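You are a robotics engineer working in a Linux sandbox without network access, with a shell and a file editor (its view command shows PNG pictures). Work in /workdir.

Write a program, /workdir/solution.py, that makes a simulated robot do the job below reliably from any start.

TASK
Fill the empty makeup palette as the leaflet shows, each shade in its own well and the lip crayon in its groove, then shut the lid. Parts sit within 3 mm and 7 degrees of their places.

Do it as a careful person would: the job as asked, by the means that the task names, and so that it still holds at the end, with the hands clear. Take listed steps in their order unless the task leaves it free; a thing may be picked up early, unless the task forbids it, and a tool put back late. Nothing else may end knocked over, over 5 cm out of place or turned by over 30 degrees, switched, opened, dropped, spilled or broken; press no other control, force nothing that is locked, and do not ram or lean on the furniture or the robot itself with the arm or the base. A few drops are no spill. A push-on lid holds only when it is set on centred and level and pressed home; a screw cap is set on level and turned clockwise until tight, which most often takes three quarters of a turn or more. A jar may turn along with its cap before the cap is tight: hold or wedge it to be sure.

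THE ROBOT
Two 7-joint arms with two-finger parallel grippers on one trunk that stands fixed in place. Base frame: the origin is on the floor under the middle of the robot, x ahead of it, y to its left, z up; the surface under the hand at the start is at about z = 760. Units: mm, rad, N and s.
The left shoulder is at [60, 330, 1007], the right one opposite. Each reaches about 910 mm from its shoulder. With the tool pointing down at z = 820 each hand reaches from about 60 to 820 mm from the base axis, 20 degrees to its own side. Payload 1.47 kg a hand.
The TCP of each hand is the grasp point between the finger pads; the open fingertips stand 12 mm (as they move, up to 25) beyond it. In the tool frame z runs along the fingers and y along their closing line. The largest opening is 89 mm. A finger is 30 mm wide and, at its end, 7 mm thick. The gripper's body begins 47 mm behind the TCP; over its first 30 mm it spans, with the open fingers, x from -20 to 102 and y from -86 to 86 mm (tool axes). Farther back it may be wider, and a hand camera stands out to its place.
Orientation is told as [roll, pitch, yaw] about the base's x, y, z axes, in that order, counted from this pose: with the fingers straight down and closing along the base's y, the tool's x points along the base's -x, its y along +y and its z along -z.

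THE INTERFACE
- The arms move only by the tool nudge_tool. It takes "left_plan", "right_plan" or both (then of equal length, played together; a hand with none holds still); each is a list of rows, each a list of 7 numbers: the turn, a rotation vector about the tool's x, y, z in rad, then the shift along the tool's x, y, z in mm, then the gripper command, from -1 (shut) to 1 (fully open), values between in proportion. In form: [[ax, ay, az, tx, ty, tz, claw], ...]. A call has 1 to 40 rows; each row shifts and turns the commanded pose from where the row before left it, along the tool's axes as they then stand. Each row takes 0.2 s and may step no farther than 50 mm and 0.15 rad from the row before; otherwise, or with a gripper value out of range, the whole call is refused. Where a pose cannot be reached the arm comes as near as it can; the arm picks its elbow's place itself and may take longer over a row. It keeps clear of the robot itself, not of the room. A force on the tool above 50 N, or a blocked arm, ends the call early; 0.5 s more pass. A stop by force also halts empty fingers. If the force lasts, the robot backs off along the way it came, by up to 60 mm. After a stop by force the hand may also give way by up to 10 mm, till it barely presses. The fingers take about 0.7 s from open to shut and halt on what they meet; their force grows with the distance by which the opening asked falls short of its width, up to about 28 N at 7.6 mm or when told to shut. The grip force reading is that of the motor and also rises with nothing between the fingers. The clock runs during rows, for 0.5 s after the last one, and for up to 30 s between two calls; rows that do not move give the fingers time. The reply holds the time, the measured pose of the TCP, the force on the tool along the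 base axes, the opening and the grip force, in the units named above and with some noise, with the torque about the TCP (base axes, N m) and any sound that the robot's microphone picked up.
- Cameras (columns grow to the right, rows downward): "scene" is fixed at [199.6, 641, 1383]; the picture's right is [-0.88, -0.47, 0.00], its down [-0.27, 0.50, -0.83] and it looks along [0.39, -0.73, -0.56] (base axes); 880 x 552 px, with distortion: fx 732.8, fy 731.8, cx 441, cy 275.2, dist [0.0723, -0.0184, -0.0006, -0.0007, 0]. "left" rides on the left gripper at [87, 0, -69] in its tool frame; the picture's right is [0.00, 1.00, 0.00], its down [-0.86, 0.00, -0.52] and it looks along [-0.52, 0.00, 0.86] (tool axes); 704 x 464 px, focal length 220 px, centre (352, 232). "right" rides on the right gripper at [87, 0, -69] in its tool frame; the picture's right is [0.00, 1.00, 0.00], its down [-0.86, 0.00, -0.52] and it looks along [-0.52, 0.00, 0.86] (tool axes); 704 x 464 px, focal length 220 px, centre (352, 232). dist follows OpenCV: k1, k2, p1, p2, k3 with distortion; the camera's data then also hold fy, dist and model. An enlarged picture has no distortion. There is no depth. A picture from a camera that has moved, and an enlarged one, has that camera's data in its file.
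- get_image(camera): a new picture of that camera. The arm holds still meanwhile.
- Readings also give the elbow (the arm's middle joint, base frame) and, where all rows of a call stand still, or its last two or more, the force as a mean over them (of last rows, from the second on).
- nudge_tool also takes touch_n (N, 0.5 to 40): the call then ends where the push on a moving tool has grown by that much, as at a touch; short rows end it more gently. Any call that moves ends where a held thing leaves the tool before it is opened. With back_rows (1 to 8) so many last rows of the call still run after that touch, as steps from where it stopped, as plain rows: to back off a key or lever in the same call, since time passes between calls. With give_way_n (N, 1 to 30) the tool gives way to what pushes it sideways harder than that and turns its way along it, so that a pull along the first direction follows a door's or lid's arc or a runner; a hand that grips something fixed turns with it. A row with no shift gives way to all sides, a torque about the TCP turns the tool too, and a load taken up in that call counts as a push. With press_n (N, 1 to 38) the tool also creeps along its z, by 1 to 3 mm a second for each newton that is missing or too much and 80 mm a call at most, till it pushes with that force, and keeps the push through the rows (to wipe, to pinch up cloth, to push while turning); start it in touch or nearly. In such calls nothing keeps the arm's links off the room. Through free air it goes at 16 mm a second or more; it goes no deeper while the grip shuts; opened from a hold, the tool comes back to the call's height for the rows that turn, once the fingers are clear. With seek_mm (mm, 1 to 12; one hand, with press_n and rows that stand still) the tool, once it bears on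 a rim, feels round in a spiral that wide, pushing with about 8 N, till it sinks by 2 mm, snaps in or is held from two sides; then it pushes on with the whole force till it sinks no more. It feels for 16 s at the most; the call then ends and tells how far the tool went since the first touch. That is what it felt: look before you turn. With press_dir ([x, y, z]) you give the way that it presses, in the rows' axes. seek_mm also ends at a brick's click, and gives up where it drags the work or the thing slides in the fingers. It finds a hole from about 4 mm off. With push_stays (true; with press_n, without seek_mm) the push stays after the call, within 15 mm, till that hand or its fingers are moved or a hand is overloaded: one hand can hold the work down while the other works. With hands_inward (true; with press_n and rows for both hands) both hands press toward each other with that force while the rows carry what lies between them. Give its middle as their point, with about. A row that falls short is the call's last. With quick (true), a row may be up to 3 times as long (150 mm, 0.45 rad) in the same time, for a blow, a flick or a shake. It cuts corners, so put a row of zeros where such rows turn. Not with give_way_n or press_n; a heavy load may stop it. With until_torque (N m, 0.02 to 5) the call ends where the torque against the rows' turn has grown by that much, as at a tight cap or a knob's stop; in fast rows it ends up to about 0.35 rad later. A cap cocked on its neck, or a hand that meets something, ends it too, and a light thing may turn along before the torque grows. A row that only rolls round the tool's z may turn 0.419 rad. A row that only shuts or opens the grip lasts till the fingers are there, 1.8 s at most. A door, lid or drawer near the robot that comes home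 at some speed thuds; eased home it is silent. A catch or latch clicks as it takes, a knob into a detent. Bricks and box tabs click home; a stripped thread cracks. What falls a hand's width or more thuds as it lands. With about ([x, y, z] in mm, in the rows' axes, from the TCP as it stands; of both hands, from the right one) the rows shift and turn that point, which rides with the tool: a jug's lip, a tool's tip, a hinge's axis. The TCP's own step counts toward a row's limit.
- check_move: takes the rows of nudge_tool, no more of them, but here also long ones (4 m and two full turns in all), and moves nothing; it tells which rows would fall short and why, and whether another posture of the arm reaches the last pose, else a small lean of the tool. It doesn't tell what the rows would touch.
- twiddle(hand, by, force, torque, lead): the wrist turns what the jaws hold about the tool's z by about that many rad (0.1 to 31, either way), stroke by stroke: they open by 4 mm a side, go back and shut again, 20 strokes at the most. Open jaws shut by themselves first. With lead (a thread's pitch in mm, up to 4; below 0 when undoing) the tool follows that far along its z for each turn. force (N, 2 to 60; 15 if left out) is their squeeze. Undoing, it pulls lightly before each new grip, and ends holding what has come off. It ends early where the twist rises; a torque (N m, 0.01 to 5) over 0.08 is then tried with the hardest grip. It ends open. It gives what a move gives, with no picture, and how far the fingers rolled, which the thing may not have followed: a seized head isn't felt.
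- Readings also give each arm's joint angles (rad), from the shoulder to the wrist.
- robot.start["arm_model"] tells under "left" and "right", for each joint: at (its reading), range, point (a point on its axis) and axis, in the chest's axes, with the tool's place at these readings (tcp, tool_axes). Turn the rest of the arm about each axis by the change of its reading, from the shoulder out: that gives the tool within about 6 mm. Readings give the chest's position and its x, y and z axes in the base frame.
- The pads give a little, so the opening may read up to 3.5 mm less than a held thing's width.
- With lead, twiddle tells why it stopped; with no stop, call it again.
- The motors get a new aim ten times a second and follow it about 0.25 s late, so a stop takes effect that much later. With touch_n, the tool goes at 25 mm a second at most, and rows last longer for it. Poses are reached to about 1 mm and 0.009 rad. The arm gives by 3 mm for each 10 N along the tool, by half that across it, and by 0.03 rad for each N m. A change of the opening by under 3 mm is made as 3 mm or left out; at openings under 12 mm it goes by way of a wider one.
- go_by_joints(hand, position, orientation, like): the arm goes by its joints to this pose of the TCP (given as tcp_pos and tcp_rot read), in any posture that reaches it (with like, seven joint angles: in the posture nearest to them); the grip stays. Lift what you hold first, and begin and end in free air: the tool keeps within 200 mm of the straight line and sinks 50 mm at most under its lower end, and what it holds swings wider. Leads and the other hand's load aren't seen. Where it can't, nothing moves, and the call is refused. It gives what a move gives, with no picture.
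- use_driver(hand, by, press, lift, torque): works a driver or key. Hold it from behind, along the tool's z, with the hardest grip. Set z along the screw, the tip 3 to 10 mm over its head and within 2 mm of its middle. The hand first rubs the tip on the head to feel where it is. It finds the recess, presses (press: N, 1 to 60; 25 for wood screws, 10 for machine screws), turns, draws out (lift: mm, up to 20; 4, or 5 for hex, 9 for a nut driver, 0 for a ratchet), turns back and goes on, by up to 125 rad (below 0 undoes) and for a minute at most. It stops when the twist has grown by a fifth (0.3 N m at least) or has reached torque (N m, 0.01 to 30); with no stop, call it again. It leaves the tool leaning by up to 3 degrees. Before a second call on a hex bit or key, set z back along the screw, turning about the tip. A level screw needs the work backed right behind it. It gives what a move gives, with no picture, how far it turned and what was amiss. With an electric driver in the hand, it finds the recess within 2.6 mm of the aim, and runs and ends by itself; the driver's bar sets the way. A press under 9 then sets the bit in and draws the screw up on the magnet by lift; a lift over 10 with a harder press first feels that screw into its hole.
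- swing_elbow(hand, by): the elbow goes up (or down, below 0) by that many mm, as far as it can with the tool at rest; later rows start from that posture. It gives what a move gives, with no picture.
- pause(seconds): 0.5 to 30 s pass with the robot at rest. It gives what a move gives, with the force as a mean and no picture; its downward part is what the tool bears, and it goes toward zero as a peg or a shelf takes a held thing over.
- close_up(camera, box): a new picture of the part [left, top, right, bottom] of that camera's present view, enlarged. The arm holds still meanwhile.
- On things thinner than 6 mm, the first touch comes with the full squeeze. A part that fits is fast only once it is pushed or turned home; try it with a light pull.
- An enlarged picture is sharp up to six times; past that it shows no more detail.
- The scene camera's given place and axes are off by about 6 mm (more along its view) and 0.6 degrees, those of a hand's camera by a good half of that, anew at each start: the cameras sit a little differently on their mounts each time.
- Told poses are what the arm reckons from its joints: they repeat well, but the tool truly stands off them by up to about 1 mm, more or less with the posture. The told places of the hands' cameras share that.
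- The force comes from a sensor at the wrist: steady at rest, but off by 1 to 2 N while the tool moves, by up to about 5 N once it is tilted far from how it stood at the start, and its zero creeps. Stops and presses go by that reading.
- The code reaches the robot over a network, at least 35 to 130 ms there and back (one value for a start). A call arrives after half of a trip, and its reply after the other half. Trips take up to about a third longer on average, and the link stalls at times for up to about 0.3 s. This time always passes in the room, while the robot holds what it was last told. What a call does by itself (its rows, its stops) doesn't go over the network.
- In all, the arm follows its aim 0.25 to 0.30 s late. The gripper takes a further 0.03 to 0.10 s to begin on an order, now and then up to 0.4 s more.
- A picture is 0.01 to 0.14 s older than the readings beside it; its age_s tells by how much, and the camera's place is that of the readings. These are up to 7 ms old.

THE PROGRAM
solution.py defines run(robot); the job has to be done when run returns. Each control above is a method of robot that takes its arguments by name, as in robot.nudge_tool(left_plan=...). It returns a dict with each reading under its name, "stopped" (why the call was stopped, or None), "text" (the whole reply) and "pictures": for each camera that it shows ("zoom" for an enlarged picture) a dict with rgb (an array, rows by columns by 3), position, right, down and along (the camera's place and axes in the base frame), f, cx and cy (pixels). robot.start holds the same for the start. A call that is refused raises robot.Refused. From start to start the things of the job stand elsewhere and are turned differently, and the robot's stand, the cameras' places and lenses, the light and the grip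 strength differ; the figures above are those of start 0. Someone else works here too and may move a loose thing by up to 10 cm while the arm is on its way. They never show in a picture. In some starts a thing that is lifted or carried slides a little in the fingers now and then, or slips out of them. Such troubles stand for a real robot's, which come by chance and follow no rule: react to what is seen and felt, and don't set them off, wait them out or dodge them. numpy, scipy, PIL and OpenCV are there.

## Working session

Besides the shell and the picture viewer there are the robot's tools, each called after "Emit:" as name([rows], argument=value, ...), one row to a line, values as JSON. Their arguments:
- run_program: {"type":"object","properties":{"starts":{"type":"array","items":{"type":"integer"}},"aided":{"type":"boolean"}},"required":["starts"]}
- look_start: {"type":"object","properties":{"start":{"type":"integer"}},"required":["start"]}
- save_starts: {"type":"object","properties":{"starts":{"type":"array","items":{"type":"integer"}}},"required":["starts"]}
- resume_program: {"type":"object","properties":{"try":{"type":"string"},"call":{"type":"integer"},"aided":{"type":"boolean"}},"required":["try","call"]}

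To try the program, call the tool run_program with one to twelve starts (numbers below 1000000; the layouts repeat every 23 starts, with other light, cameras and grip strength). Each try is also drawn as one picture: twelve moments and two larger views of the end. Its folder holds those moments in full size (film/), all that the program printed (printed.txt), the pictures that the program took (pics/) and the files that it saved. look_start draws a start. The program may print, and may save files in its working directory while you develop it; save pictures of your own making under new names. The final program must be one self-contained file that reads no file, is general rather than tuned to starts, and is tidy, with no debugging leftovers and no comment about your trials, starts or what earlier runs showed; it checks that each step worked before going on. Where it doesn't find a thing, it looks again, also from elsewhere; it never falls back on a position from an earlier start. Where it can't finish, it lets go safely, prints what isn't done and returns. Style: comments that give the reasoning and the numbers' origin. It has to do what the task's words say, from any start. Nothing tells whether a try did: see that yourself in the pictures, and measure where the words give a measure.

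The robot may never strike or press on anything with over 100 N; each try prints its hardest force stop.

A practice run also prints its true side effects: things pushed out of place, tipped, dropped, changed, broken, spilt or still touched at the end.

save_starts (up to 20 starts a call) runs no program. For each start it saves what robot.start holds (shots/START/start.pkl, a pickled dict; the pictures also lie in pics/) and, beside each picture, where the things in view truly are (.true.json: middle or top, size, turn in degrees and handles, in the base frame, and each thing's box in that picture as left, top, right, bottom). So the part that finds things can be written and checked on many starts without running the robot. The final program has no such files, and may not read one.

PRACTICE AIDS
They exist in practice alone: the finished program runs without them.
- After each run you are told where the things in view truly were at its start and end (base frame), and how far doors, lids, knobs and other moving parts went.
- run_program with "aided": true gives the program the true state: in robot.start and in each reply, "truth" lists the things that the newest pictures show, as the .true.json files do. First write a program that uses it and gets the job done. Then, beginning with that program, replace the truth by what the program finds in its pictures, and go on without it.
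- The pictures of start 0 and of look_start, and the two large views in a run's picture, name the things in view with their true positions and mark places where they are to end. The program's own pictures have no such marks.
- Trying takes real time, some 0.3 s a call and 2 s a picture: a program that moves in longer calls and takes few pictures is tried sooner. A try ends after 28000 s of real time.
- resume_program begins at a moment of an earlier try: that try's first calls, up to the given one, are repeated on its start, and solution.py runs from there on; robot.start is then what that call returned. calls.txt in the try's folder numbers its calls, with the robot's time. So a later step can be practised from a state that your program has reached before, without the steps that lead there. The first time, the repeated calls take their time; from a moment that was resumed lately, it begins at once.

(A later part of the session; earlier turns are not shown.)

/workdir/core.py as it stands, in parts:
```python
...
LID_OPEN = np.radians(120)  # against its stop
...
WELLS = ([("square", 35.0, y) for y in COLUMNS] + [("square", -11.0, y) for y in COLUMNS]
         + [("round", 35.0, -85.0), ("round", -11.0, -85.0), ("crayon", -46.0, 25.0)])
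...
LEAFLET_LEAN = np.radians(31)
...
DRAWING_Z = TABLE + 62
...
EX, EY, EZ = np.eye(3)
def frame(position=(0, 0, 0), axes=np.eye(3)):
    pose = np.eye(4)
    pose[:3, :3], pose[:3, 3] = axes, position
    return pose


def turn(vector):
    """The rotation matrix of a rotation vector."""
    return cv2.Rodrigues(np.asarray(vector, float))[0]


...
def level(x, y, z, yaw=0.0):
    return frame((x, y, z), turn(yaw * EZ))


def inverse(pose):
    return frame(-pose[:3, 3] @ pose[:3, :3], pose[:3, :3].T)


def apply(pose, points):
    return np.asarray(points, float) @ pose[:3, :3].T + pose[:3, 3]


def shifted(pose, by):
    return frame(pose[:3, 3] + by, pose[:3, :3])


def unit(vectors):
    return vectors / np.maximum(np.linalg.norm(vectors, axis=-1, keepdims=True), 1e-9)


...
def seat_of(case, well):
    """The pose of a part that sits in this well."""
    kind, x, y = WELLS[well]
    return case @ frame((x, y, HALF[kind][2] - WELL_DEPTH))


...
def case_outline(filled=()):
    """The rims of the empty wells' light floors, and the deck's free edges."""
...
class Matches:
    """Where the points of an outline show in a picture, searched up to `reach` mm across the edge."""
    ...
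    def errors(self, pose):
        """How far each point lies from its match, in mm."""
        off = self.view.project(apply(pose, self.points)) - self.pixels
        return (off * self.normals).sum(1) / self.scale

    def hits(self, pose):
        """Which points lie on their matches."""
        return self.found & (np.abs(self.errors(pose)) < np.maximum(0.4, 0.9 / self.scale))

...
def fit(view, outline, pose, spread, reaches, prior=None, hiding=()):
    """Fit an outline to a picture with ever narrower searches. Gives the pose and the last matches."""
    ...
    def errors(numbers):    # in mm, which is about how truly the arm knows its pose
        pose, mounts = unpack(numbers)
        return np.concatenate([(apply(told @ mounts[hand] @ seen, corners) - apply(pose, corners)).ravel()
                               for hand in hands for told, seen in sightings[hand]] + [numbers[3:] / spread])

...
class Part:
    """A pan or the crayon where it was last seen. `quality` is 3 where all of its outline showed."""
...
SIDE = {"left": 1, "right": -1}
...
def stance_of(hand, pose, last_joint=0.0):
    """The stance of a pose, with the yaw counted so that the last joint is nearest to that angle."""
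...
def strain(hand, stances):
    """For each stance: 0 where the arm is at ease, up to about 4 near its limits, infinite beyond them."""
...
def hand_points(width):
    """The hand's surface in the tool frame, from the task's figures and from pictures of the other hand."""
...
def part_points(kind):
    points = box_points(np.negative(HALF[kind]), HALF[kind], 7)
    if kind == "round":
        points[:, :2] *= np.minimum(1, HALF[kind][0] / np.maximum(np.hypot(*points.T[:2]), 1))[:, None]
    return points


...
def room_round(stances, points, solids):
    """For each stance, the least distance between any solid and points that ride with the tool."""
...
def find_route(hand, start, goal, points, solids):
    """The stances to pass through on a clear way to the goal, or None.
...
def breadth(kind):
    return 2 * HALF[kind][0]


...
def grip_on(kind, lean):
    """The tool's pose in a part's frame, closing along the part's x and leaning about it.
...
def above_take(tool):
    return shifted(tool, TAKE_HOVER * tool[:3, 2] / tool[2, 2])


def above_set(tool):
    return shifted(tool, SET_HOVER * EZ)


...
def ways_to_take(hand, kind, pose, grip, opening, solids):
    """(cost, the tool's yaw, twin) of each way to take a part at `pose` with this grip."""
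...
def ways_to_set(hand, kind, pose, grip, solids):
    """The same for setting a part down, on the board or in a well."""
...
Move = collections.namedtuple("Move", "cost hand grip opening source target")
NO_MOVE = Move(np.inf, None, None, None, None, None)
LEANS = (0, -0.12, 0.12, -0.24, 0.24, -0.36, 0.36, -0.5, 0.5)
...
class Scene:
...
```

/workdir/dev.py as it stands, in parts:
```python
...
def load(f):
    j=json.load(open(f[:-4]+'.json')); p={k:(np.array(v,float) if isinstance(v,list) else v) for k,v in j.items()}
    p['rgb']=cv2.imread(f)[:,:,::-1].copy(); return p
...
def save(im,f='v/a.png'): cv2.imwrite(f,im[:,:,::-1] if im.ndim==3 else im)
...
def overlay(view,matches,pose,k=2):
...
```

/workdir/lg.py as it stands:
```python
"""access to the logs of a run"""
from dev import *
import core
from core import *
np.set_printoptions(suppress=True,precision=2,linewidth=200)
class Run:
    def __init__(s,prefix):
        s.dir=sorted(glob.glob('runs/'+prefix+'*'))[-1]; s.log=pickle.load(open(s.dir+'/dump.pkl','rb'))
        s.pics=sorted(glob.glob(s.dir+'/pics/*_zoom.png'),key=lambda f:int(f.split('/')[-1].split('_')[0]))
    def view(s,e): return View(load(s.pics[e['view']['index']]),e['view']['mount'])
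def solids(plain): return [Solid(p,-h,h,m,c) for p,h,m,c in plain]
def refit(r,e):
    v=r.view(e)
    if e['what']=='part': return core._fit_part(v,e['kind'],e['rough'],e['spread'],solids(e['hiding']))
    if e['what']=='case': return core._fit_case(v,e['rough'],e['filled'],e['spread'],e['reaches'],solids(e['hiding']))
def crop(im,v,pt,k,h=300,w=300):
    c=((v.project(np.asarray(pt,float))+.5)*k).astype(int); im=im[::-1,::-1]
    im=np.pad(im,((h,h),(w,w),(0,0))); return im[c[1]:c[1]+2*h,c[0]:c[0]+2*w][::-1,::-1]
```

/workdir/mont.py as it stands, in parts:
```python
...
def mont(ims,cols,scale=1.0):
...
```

```bash
cd /workdir; cat > t_c.py <<'E'
from lg import *
import sys,warnings; warnings.simplefilter('ignore')
rows=[]
for pre in sys.argv[1:]:
  r=Run(pre)
  for e in r.log:
    if e['what']=='case' and 'measure' in e['by'] and e['result'] is not None:
        v=r.view(e); pose=e['result']
        m=Matches(v,case_outline(e['filled']),pose,1.0,solids(e['hiding']))
        err=-m.errors(pose); ok=m.found
        edge=(np.abs(m.points[:,0])>63)|(np.abs(m.points[:,1])>115); foot=m.points[:,2]<-1
        W=np.array([(x,y,0) for _,x,y in WELLS]); 
        g=case_outline(e['filled'])(apply(inverse(pose),v.eye)); P=np.vstack([a[0] for a in g]); A=np.vstack([a[2] for a in g])
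        idx=[np.abs(P-p).sum(1).argmin() for p in m.points]; A=A[idx]
        f=(unit(apply(inverse(pose),v.eye)-m.points)*A).sum(1)
        def mean(s): s=s&ok; return np.median(err[s]) if s.sum()>3 else np.nan
        rows.append([mean(~edge&~foot&(f<-.3)),mean(~edge&~foot&(f>=-.3)),mean(foot&(f>.45)),mean(foot&(f<=.45)),mean(edge&(f>0)),mean(edge&(f<0)),ok.sum(),m.hits(pose).sum()/m.in_view.sum()])
rows=np.array(rows)
print('toward light: near rim, side rim, far foot, side foot, deck edge near, far; n, share'); print(rows); print(np.nanmean(rows,0))
E
python3 t_c.py 021; python3 - <<'E'
from lg import *
r=Run('021'); es=[e for e in r.log if e['what']=='case' and 'measure' in e['by']]
ims=[]
for e in (es[0],es[6]):
    v=r.view(e); m=Matches(v,case_outline(e['filled']),e['result'],1.0,solids(e['hiding']))
    o=overlay(v,m,e['result'],2); ims.append((255*(o/255.)**.7).astype(np.uint8)[150:850,150:1250])
save(mont(ims,1,1))
E
```

```text
toward light: near rim, side rim, far foot, side foot, deck edge near, far; n, share
[[  0.05   0.13   0.05   0.05    nan   0.05 133.     0.99]
 [  0.1   -0.05   0.1    0.05    nan   0.15 159.     0.98]
 [  0.1    0.05   0.05   0.05    nan    nan 151.     0.98]
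 [  0.05  -0.02   0.18   0.      nan   0.15 121.     0.96]
 [  0.05    nan   0.05    nan   0.     0.    83.     0.77]
 [ -0.05   0.05    nan   0.1     nan   0.3  115.     0.93]
 [  0.1    0.1    0.05   0.1    0.     0.   224.     0.98]
 [  0.1    0.1    0.05   0.1    0.     0.   220.     0.98]
 [  0.05   0.1    0.4    0.1    0.05   0.05 179.     0.91]
 [  0.1    0.1     nan   0.08    nan   0.1   43.     0.95]]
[  0.06   0.06   0.12   0.07   0.01   0.09 142.8    0.94]
```

View /workdir/v/a.png

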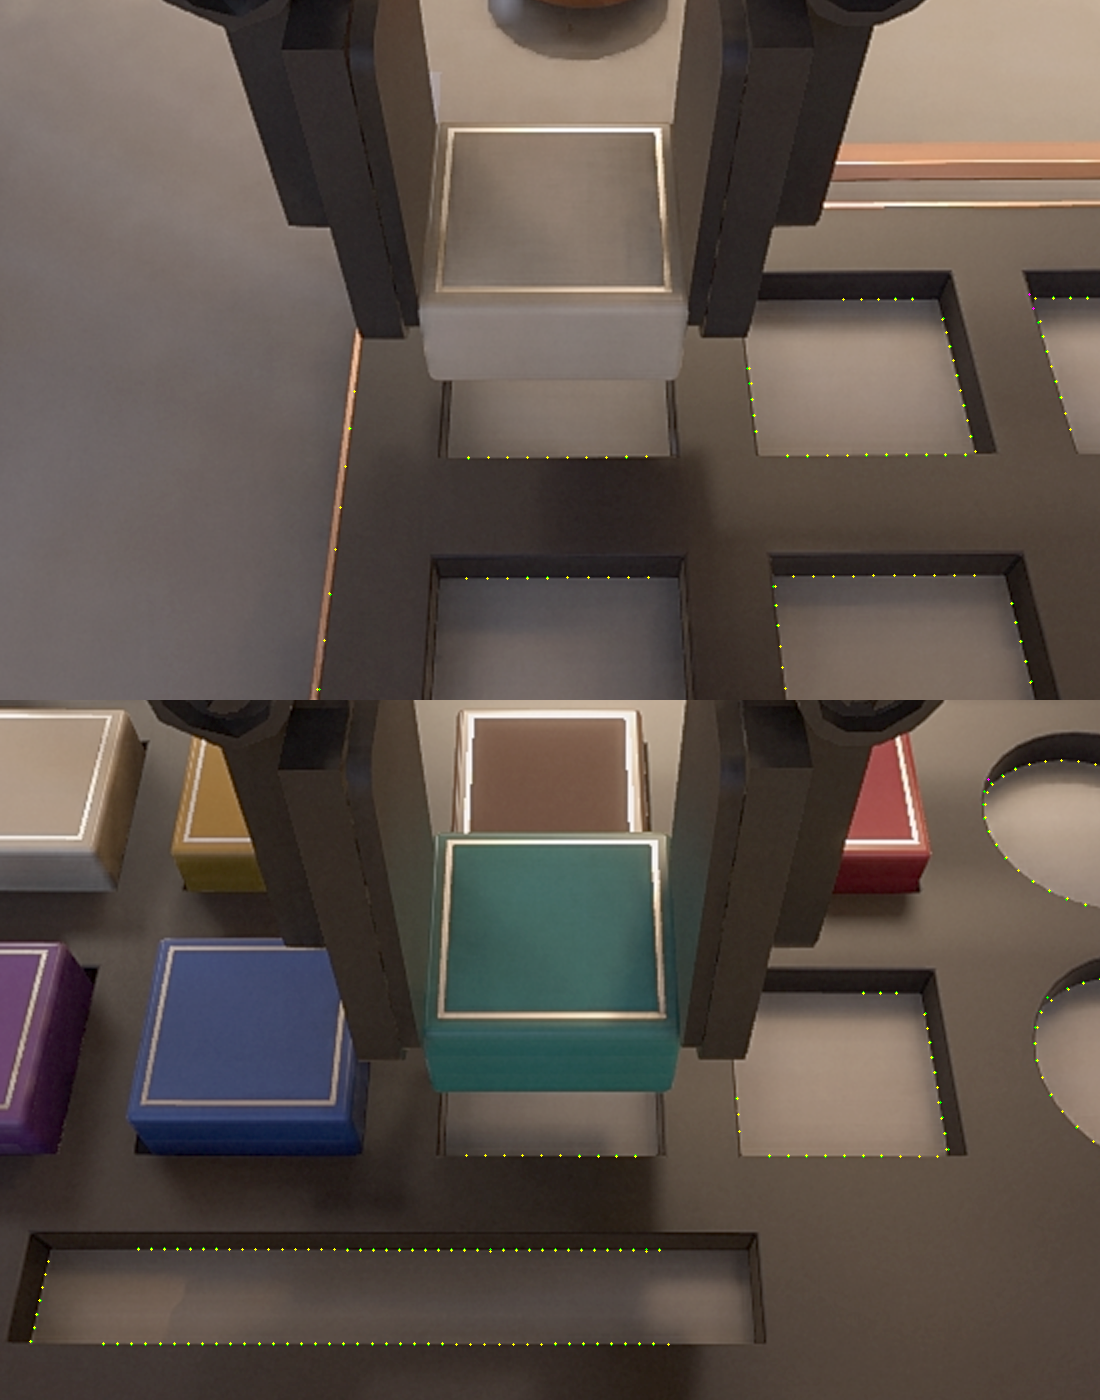

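```bash
cd /workdir; cat > t_d.py <<'E'
from lg import *
import sys
r=Run(sys.argv[1])
for hand in SIDE:
    es=[e for e in r.log if e['what']=='part' and e['view']['hand']==hand]
    cams=[]
    for e in es:
        j=json.load(open(r.pics[e['view']['index']][:-4]+'.json'))
        cams.append(apply(inverse(e['view']['tcp']),np.array(j['position'])))
    cams=np.array(cams); med=np.median(cams,0); print(hand,med)
    for e,c in zip(es,cams):
        if 'measure' in e['by']: print('  ',e['view']['time'],e['view']['tcp'][:3,:3]@(c-med))
print(j.keys())
E
python3 t_d.py 021
```

```text
left [ 86.56  -0.81 -68.52]
   209.1 [-0.05  0.14  0.09]
   496.4 [-0.1  -0.02 -0.  ]
right [ 85.7    0.09 -68.07]
   94.3 [ 0.07 -0.05  0.16]
   133.8 [0.04 0.05 0.13]
   177.9 [-0.21 -0.03  0.26]
   241.4 [ 0.02 -0.3  -0.22]
   364.0 [ 0.06 -0.    0.08]
   386.8 [-0.2   0.11 -0.16]
   413.1 [ 0.05 -0.18 -0.38]
   438.3 [ 0.03  0.09 -0.12]
dict_keys(['position', 'right', 'down', 'along', 'f', 'cx', 'cy', 'age_s'])
```

```bash
cd /workdir; python3 - <<'E'
from lg import *
r=Run('021'); ims=[]
e=r.log[165]; v=r.view(e)
pose,m=fit(v,case_outline(e['filled']),e['rough'],e['spread'],e['reaches'],hiding=solids(e['hiding']))
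print(m.hits(pose).sum(),m.in_view.sum(),(inverse(e['rough'])@pose)[:3,3])
ims.append(cv2.resize(overlay(v,m,pose,2),None,fx=.5,fy=.5,interpolation=cv2.INTER_AREA))
for i in (133,135,255):
    e=r.log[i]; v=r.view(e)
    pose,m=fit(v,crayon_outline,e['rough'],(20,20,1,.01,1e-3,.1),(7,5,3,2,1.2,.8,.6),hiding=solids(e['hiding']))
    print(m.hits(pose).sum(),m.in_view.sum(),(inverse(e['rough'])@pose)[:3,3])
    ims.append(cv2.resize(overlay(v,m,pose,2),None,fx=.5,fy=.5,interpolation=cv2.INTER_AREA))
save(mont(ims,2,1))
E
```

```text
136 137 [0.1  0.57 0.53]
75 100 [ 0.72  1.33 -0.58]
49 67 [0.32 1.85 0.18]
41 69 [ 0.47 -0.49  0.05]
```

View /workdir/v/a.png

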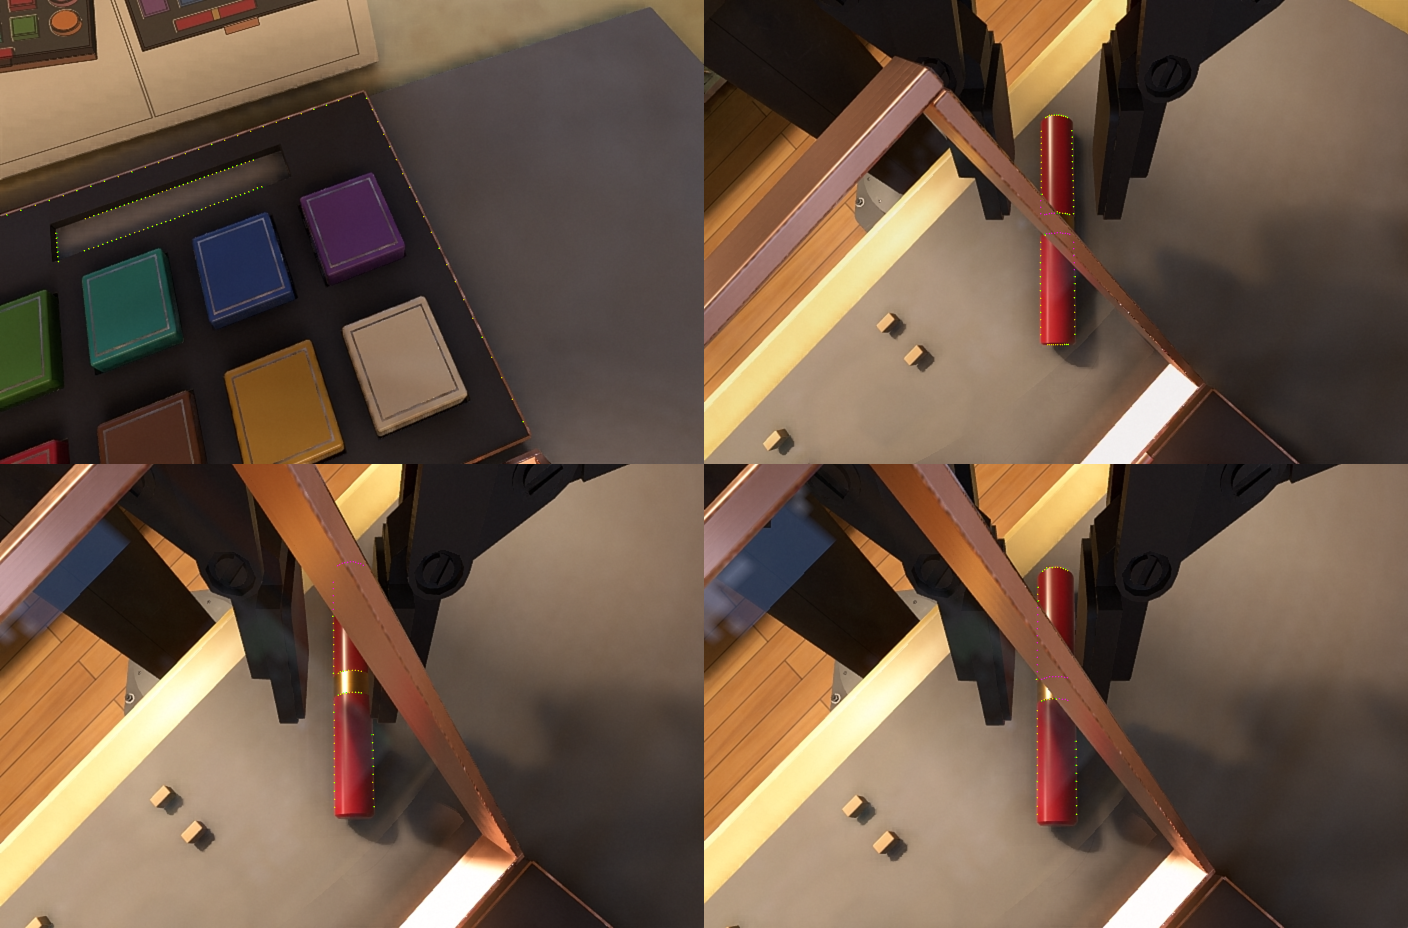

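```bash
cd /workdir; cat > t_route.py <<'E'
from lg import *
import types,time
sc=Scene.__new__(Scene); sc.case=level(715,-75.3,780,np.radians(-178.4)); sc.lid=LID_OPEN
sc.leaflet=frame((855,-72,DRAWING_Z),turn((LEAFLET_LEAN-np.pi/2)*EY))
sc.seated={w:None for w in range(9)}
o=Part('round',level(567.7,-162.4,772.5),(1,1,1),3); c=Part('crayon',level(565.8,48.2,773,np.radians(44)),(1,1,1),3)
for part,well in ((o,9),(c,10)):
    sc.loose=[part]
    for hand in SIDE:
        keep=dict(core.SIDE)
        best=NO_MOVE
        for lean in LEANS:
            g=grip_on(part.kind,lean); S=sc.solids(without=[part])
            for t in ways_to_take(hand,part.kind,part.pose,g,breadth(part.kind)+12,S):
                for p in ways_to_set(hand,part.kind,seat_of(sc.case,well),g,S):
                    cost=t[0]+p[0]+.25*abs(t[1]-p[1])
                    if cost<best.cost: best=Move(cost,hand,g,0,t[2],p[2]); parts=(t[0],p[0])
        if best is NO_MOVE: print(well,hand,'none'); continue
        a=stance_of(hand,above_take(best.source@best.grip)); b=stance_of(hand,shifted(above_set(best.target@best.grip),-16*sc.case[:3,0]*(well==10)))
        pts=np.vstack([hand_points(breadth(part.kind)),apply(inverse(best.grip),part_points(part.kind))]); S=sc.solids(without=[part],margin=4)
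        t=time.time(); R=find_route(hand,a,b,pts,S)
        print(well,hand,np.array(parts),a,b,'room',room_round([a,b],pts,S),'strain',strain(hand,[a,b]),round(time.time()-t,1)); print('   ',R and np.array(R))
E
python3 t_route.py
```

```text
9 left [2.64 3.1 ] [ 555.36 -162.4   835.16    3.14   -0.     -0.36] [724.08   9.99 831.66   3.17   0.01  -0.36] room [5.8 8. ] strain [0. 0.] 2.3
    None
9 right [2.64 3.1 ] [ 555.36 -162.4   835.16   -3.14   -0.     -0.36] [724.08   9.99 831.66  -3.11   0.01  -0.36] room [5.8 8. ] strain [0. 0.] 2.2
    None
10 left none
10 right [2.47 6.58] [563.9   64.1  832.99  -3.92  -0.37  -0.14] [775.57 -98.41 829.24  -1.53   0.36  -0.07] room [7.81 8.  ] strain [ 0. inf] 2.2
    None
```

```bash
cd /workdir && ls src && wc -l src/*.py && cat src/a_head.py src/b_fit.py
```

```text
a_head.py
b_fit.py
c_find.py
d_leaflet.py
e_plan.py
f_arm.py
g_scene.py
h_job.py
z_dev.py
  127 src/a_head.py
  250 src/b_fit.py
  302 src/c_find.py
   56 src/d_leaflet.py
  324 src/e_plan.py
  122 src/f_arm.py
  229 src/g_scene.py
  379 src/h_job.py
   73 src/z_dev.py
 1862 total
"""Fill the makeup palette as its leaflet shows, then shut the lid.

The hand cameras do all the seeing. Each thing is found by fitting its known outline to a picture;
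the palette doubles as the target that calibrates the cameras' mounts. A part is measured again in
the fingers, in the same picture as its well, so that the errors of arm and camera cancel where the
fit is tight. Every move is first checked against a box model of the hand and the room.

Units are mm, rad and N. A pose is a 4 x 4 matrix, in the base frame unless said otherwise.
"""
import collections
import functools
import itertools

import cv2
import numpy as np
from scipy.optimize import least_squares, linear_sum_assignment
from scipy.sparse.csgraph import dijkstra
from scipy.spatial.transform import Rotation

# ---------------------------------------------------------------------------------------------
# The things, as measured in enlarged pictures
# ---------------------------------------------------------------------------------------------

TABLE = 760.0               # given with the task
BOARD = TABLE + 6           # the palette and most parts lie on a 6 mm board
DECK = BOARD + 14           # the palette's dark top

# The palette's frame: origin in the middle of the deck, x toward the hinge, z up.
CASE_HALF = (64.0, 116.0)
WELL_DEPTH = 6.0
PLAY = 0.6                  # between a part and each wall of its well
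HINGE_X = 66.0
LID_LENGTH = 130.0          # from the hinge to the front edge
LID_THICKNESS = 12.0
RAIL = 3.0                  # width of the frame round the lid's glass
TAB_LENGTH = 12.0           # the tab stands out from the middle of the front edge
TAB_HALF = 18.0
LID_OPEN = np.radians(120)  # against its stop
LID_UPRIGHT = np.radians(85)    # here its weight is right over the hinge

# Half sizes of the parts. A part's frame has its origin in the middle and z up; the crayon lies along y.
HALF = {"square": (15.0, 15.0, 7.0), "round": (18.0, 18.0, 7.0), "crayon": (7.0, 47.5, 7.0)}
FILLET = 1.1                # radius of the parts' rounded edges
LINE = {"square": 12.6, "round": 15.8}      # from a pan's axis to the silver line on its top
LINE_Z = 7.25               # that line is a wire which stands a little proud
BAND = 4.1                  # half the width of the gold band round the crayon's middle

# Kind and middle of each well, in the order of the leaflet's steps: hinge row, front row, blushes, crayon.
COLUMNS = (88.0, 46.0, 4.0, -38.0)
WELLS = ([("square", 35.0, y) for y in COLUMNS] + [("square", -11.0, y) for y in COLUMNS]
         + [("round", 35.0, -85.0), ("round", -11.0, -85.0), ("crayon", -46.0, 25.0)])

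# The leaflet leans back on its stand. Its frame is that of its drawing "from above", laid like the palette's.
LEAFLET_LEAN = np.radians(31)
DRAWING_SCALE = 0.393
DRAWING_Z = TABLE + 62
LEAFLET_BOX = ((-75, -62, -25), (240, 366, 0))


# ---------------------------------------------------------------------------------------------
# Poses
# ---------------------------------------------------------------------------------------------

EX, EY, EZ = np.eye(3)


def frame(position=(0, 0, 0), axes=np.eye(3)):
    pose = np.eye(4)
    pose[:3, :3], pose[:3, 3] = axes, position
    return pose


def turn(vector):
    """The rotation matrix of a rotation vector."""
    return cv2.Rodrigues(np.asarray(vector, float))[0]


def turn_vector(axes):
    return Rotation.from_matrix(axes).as_rotvec()


def level(x, y, z, yaw=0.0):
    return frame((x, y, z), turn(yaw * EZ))


def inverse(pose):
    return frame(-pose[:3, 3] @ pose[:3, :3], pose[:3, :3].T)


def apply(pose, points):
    return np.asarray(points, float) @ pose[:3, :3].T + pose[:3, 3]


def shifted(pose, by):
    return frame(pose[:3, 3] + by, pose[:3, :3])


def unit(vectors):
    return vectors / np.maximum(np.linalg.norm(vectors, axis=-1, keepdims=True), 1e-9)


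def wrap(angle, period=2 * np.pi):
    return (angle + period / 2) % period - period / 2


def yaw_of(pose):
    return np.arctan2(pose[1, 0], pose[0, 0])


def tilt_of(pose):
    return np.arccos(np.clip(pose[2, 2], -1, 1))


def gap(a, b):
    """The level distance between two poses."""
    return np.linalg.norm(a[:2, 3] - b[:2, 3])


def seat_of(case, well):
    """The pose of a part that sits in this well."""
    kind, x, y = WELLS[well]
    return case @ frame((x, y, HALF[kind][2] - WELL_DEPTH))


def lid_pose(case, angle):
    """The lid's frame: origin on the hinge, x from the tab toward the hinge, z out through the glass."""
    return case @ frame((HINGE_X, 0, 0), turn(angle * EY))


# ---------------------------------------------------------------------------------------------
# Pictures, and fitting outlines to them
# ---------------------------------------------------------------------------------------------

class View:
    """A hand camera's picture. `mount` is the camera's true pose in the frame of its told one."""

    def __init__(self, picture, mount):
        axes = np.column_stack([picture[name] for name in ("right", "down", "along")])
        self.told = frame(picture["position"], Rotation.from_matrix(axes).as_matrix())
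        self.pose = self.told @ mount
        self.f = picture["f"]
        self.centre = np.array([picture["cx"], picture["cy"]]) - 0.5
        self.rgb = np.asarray(picture["rgb"], np.float32)
        # In logarithms an edge is about as strong in the shade as in the sun; the 25 grey levels
        # keep the grain of dark places down.
        self.log = cv2.GaussianBlur(np.log(self.rgb + 25), (0, 0), 0.7)

    @property
    def eye(self):
        return self.pose[:3, 3]

    def project(self, points):
        local = (points - self.eye) @ self.pose[:3, :3]
        return local[..., :2] / np.maximum(local[..., 2:], 1.0) * self.f + self.centre

    def scale(self, points):
        """Pixels per mm at these points."""
        return self.f / np.maximum((points - self.eye) @ self.pose[:3, 2], 1.0)

    def on_plane(self, pixels, plane):
        """Where these pixels' rays meet the xy plane of a pose, in that pose's x and y."""
        camera = inverse(plane) @ self.pose
        rays = np.c_[(pixels - self.centre) / self.f, np.ones(len(pixels))] @ camera[:3, :3].T
        return camera[:2, 3] - rays[:, :2] * camera[2, 3] / rays[:, 2:]

    def flattened(self, plane, half, step):
        """The picture as it lies on the xy plane of a pose: rows go with x, columns with y."""
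        x, y = (np.arange(-h, h + step / 2, step) for h in half)
        points = apply(plane, np.stack([*np.meshgrid(x, y, indexing="ij"), np.zeros((len(x), len(y)))], -1))
        blur = 0.4 * step * self.scale(plane[:3, 3])
        image = cv2.GaussianBlur(self.log, (0, 0), min(blur, 4.0)) if blur > 0.7 else self.log
        return sample(image, self.project(points)), points


def sample(image, pixels):
    """The image at a 2-D array of pixel places; NaN outside it."""
    return cv2.remap(image, pixels.astype(np.float32), None, cv2.INTER_LINEAR,
                     borderMode=cv2.BORDER_CONSTANT, borderValue=(np.nan,) * 3)


# What an outline's point looks like: a step of any colour, one from dark to light, the end of something
# red, or a thin line.
LOOKS = STEP, RISE, RED_END, THIN_LINE = range(4)
FAINTEST = np.array([0.05, 0.07, 0.09, 0.035])  # of each, in log colour: about three times the grain


def redness(log):
    """High for pure reds, and about zero or less for wood, gold, orange and purple."""
    red, green, blue = np.moveaxis(log, -1, 0)
    return red - np.maximum(green, blue) - np.maximum(green - blue, 0)


def strength(look, before, at, after):
    """How much three colours in a row have this look."""
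    step = np.linalg.norm(after - before, axis=-1)
    if look == STEP:
        return step
    if look == RISE:
        return (after - before).mean(-1)
    if look == RED_END:
        return redness(before) - redness(after)
    return np.linalg.norm(at - (before + after) / 2, axis=-1) - step / 2


def ring(kind, half, count, share=0.8):
    """Points round a circle or a rectangle (sparing its corners) at z = 0, with their outward normals."""
    if kind == "round":
        angles = np.arange(count) * 2 * np.pi / count
        out = np.c_[np.cos(angles), np.sin(angles), np.zeros(count)]
        return out * half[0], out
    points, out = [], []
    for axis, side in itertools.product((0, 1), (-1, 1)):
        normal, along = np.eye(3)[axis] * side, np.eye(3)[1 - axis]
        for t in np.linspace(-share, share, max(4, round(count / 2 * half[1 - axis] / (half[0] + half[1])))):
            points.append(normal * half[axis] + along * t * half[1 - axis])
            out.append(normal)
    return np.array(points), np.array(out)


def silhouette(points, tangents, face_a, face_b, eye, look=STEP):
    """Of points on a rounded edge between two faces, those that bound the body as seen from `eye`."""
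    sight = eye - points
    across = unit(np.cross(tangents, sight))
    across *= np.sign((across * (face_a + face_b)).sum(1))[:, None]
    seen = ((sight * face_a).sum(1) > 0) != ((sight * face_b).sum(1) > 0)
    return (points + FILLET * across)[seen], tangents[seen], across[seen], look


# An outline is a function of the eye's place in the thing's frame. It gives groups of
# (points, tangents, directions across the edge, look).

def pan_outline(kind):
    half = np.array(HALF[kind]) - FILLET
    line, line_out = ring(kind, (LINE[kind],) * 2, 64, 0.85)
    rim, out = ring(kind, half, 48)
    along, up = np.cross(EZ, out), np.tile(EZ, (len(rim), 1))
    corners = np.array([(x, y, z) for x in (-1, 1) for y in (-1, 1) for z in np.linspace(-0.7, 0.7, 5)])

    def outline(eye):
        # Seen from low down, the far side of the line runs into the pan's edge.
        apart = (unit(eye - line) * line_out).sum(1) > -0.72
        groups = [(line[apart] + LINE_Z * EZ, np.cross(EZ, line_out[apart]), line_out[apart], THIN_LINE),
                  silhouette(rim + half[2] * EZ, along, out, up, eye),
                  silhouette(rim - half[2] * EZ, along, out, -up, eye)]
        if kind == "square":
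            groups.append(silhouette(corners * half, up[:len(corners)], corners * EX, corners * EY, eye))
        return groups
    return outline


def crayon_outline(eye):
    radius, half_length, _ = HALF["crayon"]
    toward = unit(eye * (1, 0, 1))
    sideways = np.cross(EY, toward)
    grazing = radius / np.linalg.norm(eye * (1, 0, 1))
    spine = np.outer(np.outer((-1, 1), np.linspace(BAND + 2, half_length - 4, 14)), EY)
    angles = np.arange(40) * np.pi / 20
    angles = angles[np.abs(np.sin(angles)) < 0.8]
    around = np.outer(np.cos(angles), toward) + np.outer(np.sin(angles), sideways)
    near = around[around @ toward > 0]
    groups = []
    for side in (-1, 1):
        # The lacquer mirrors the table where it is seen at a grazing angle: on the last 0.25 mm of
        # each flank, and on an end's face, whose far edge then is a step of any colour.
        out = np.tile(grazing * toward + side * np.sqrt(1 - grazing ** 2) * sideways, (len(spine), 1))
        groups.append((spine + (radius - 0.25) * out, np.tile(EY, (len(spine), 1)), out, RED_END))
        endways = np.tile(side * EY, (len(around), 1))
        facing = unit(eye - side * half_length * EY) @ endways[0]
        if not 0 < facing < 0.2:
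            rim = around * (radius - FILLET) + (half_length - FILLET) * endways
            groups.append(silhouette(rim, np.cross(EY, around), around, endways, eye, STEP if facing > 0 else RED_END))
        groups.append((near * radius + side * BAND * EY, np.cross(EY, near), -endways[:len(near)], RED_END))
    return groups


def case_outline(filled=()):
    """The rims of the empty wells' light floors, and the deck's free edges."""
    rims = [(ring(kind, np.add(HALF[kind], PLAY), 96 if kind == "crayon" else 40, 0.75), (x, y, 0))
            for well, (kind, x, y) in enumerate(WELLS) if well not in filled]
    points = np.vstack([rim + middle for (rim, _), middle in rims] or [np.empty((0, 3))])
    inward = -np.vstack([out for (_, out), _ in rims] or [np.empty((0, 3))])
    edge, out = ring("square", np.subtract(CASE_HALF, 0.3), 120, 0.95)   # inside the thin copper shell
    edge, out = edge[out[:, 0] < 0.5], out[out[:, 0] < 0.5]

    def outline(eye):
        # Where a well's dark wall faces the eye, the light floor begins at the wall's foot.
        # Seen at a grazing angle the wall shines, and is left out.
        facing = (unit(eye - points) * inward).sum(1)
        rim = points - np.outer(facing > 0, (WELL_DEPTH - 0.5) * EZ)
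        plain = (facing < 0) | (facing > 0.2)
        return [(rim[plain], np.cross(EZ, inward[plain]), inward[plain], RISE),
                (edge, np.cross(EZ, out), out, RISE)]
    return outline


OUTLINES = {"square": pan_outline("square"), "round": pan_outline("round"), "crayon": crayon_outline}


class Matches:
    """Where the points of an outline show in a picture, searched up to `reach` mm across the edge."""

    def __init__(self, view, outline, pose, reach, hiding=()):
        groups = outline(apply(inverse(pose), view.eye))
        seen = in_sight(apply(pose, np.vstack([group[0] for group in groups])), view.eye, hiding)
        self.points, tangents, across = (np.vstack([group[i] for group in groups])[seen] for i in range(3))
        self.look = np.concatenate([np.full(len(group[0]), group[3]) for group in groups])[seen]
        self.view = view
        world = apply(pose, self.points)
        pixels, self.scale = view.project(world), view.scale(world)
        along = unit(view.project(apply(pose, self.points + tangents)) - pixels)
        self.normals = along[:, ::-1] * (1, -1)
        outward = view.project(apply(pose, self.points + across)) - pixels
        self.normals *= np.where((outward * self.normals).sum(1) < 0, -1, 1)[:, None]

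        shares = np.linspace(-1, 1, 41)
        offsets = np.outer(np.maximum(reach * self.scale, 2.0), shares)
        # Neighbours are compared just outside the 0.8 mm line, or across an edge's blur.
        span = np.where(self.look == THIN_LINE, np.maximum(0.8 * self.scale, 2.0), 1.3)[:, None]

        def colours(at):
            places = pixels[:, None] + at[..., None] * self.normals[:, None]
            return np.mean([sample(view.log, places + t * along[:, None]) for t in (-1.5, 0, 1.5)], axis=0)

        profile = colours(offsets - span), colours(offsets), colours(offsets + span)
        response = np.choose(self.look[:, None], [strength(look, *profile) for look in LOOKS])
        self.in_view = ~np.isnan(response).any(1)
        response = np.nan_to_num(response)
        peak = np.zeros_like(response, bool)
        peak[:, 1:-1] = (response[:, 1:-1] >= response[:, :-2]) & (response[:, 1:-1] > response[:, 2:])
        peak &= response > FAINTEST[self.look][:, None]
        # A near peak wins over a far one unless that is much stronger.
        best = (peak * np.sqrt(np.abs(response)) * (1 - 0.5 * shares ** 2)).argmax(1)
        self.found = peak.any(1) & self.in_view
        self.pixels = pixels + offsets[np.arange(len(best)), best][:, None] * self.normals

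    def errors(self, pose):
        """How far each point lies from its match, in mm."""
        off = self.view.project(apply(pose, self.points)) - self.pixels
        return (off * self.normals).sum(1) / self.scale

    def hits(self, pose):
        """Which points lie on their matches."""
        return self.found & (np.abs(self.errors(pose)) < np.maximum(0.4, 0.9 / self.scale))

    def share(self, pose, look):
        """The share of the points of this look that lie on their matches; a few hits don't count."""
        return self.hits(pose)[self.look == look].sum() / max((self.look == look).sum(), 16)


def moved(pose, change):
    """The pose after a shift and a turn, both in its own axes."""
    return pose @ frame(change[:3], turn(change[3:]))


def solve(errors, pose, prior, spread, noise):
    """Robust Gauss-Newton on a pose. `spread` is how far each of its six numbers may be from `prior`."""
    probes = np.diag([1e-2] * 3 + [1e-4] * 3)
    for _ in range(4):
        error = errors(pose)
        slope = np.column_stack([(errors(moved(pose, probe)) - error) / probe.sum() for probe in probes])
        # Neighbouring points share their errors, so each counts as no better than 0.5 mm.
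        weight = 1 / (1 + (error / noise) ** 2) / max(noise, 0.5) ** 2
        off = inverse(prior) @ pose
        off = np.r_[off[:3, 3], cv2.Rodrigues(off[:3, :3].copy())[0].ravel()]
        firmness = 1 / np.square(spread)
        pose = moved(pose, -np.linalg.solve(slope.T * weight @ slope + np.diag(firmness),
                                            slope.T @ (weight * error) + firmness * off))
    return pose


def fit(view, outline, pose, spread, reaches, prior=None, hiding=()):
    """Fit an outline to a picture with ever narrower searches. Gives the pose and the last matches."""
    prior = pose if prior is None else prior
    for reach in reaches:
        matches = Matches(view, outline, pose, reach, hiding)
        pose = solve(lambda p: matches.errors(p)[matches.found], pose, prior, spread, reach / 4)
    return pose, matches
```

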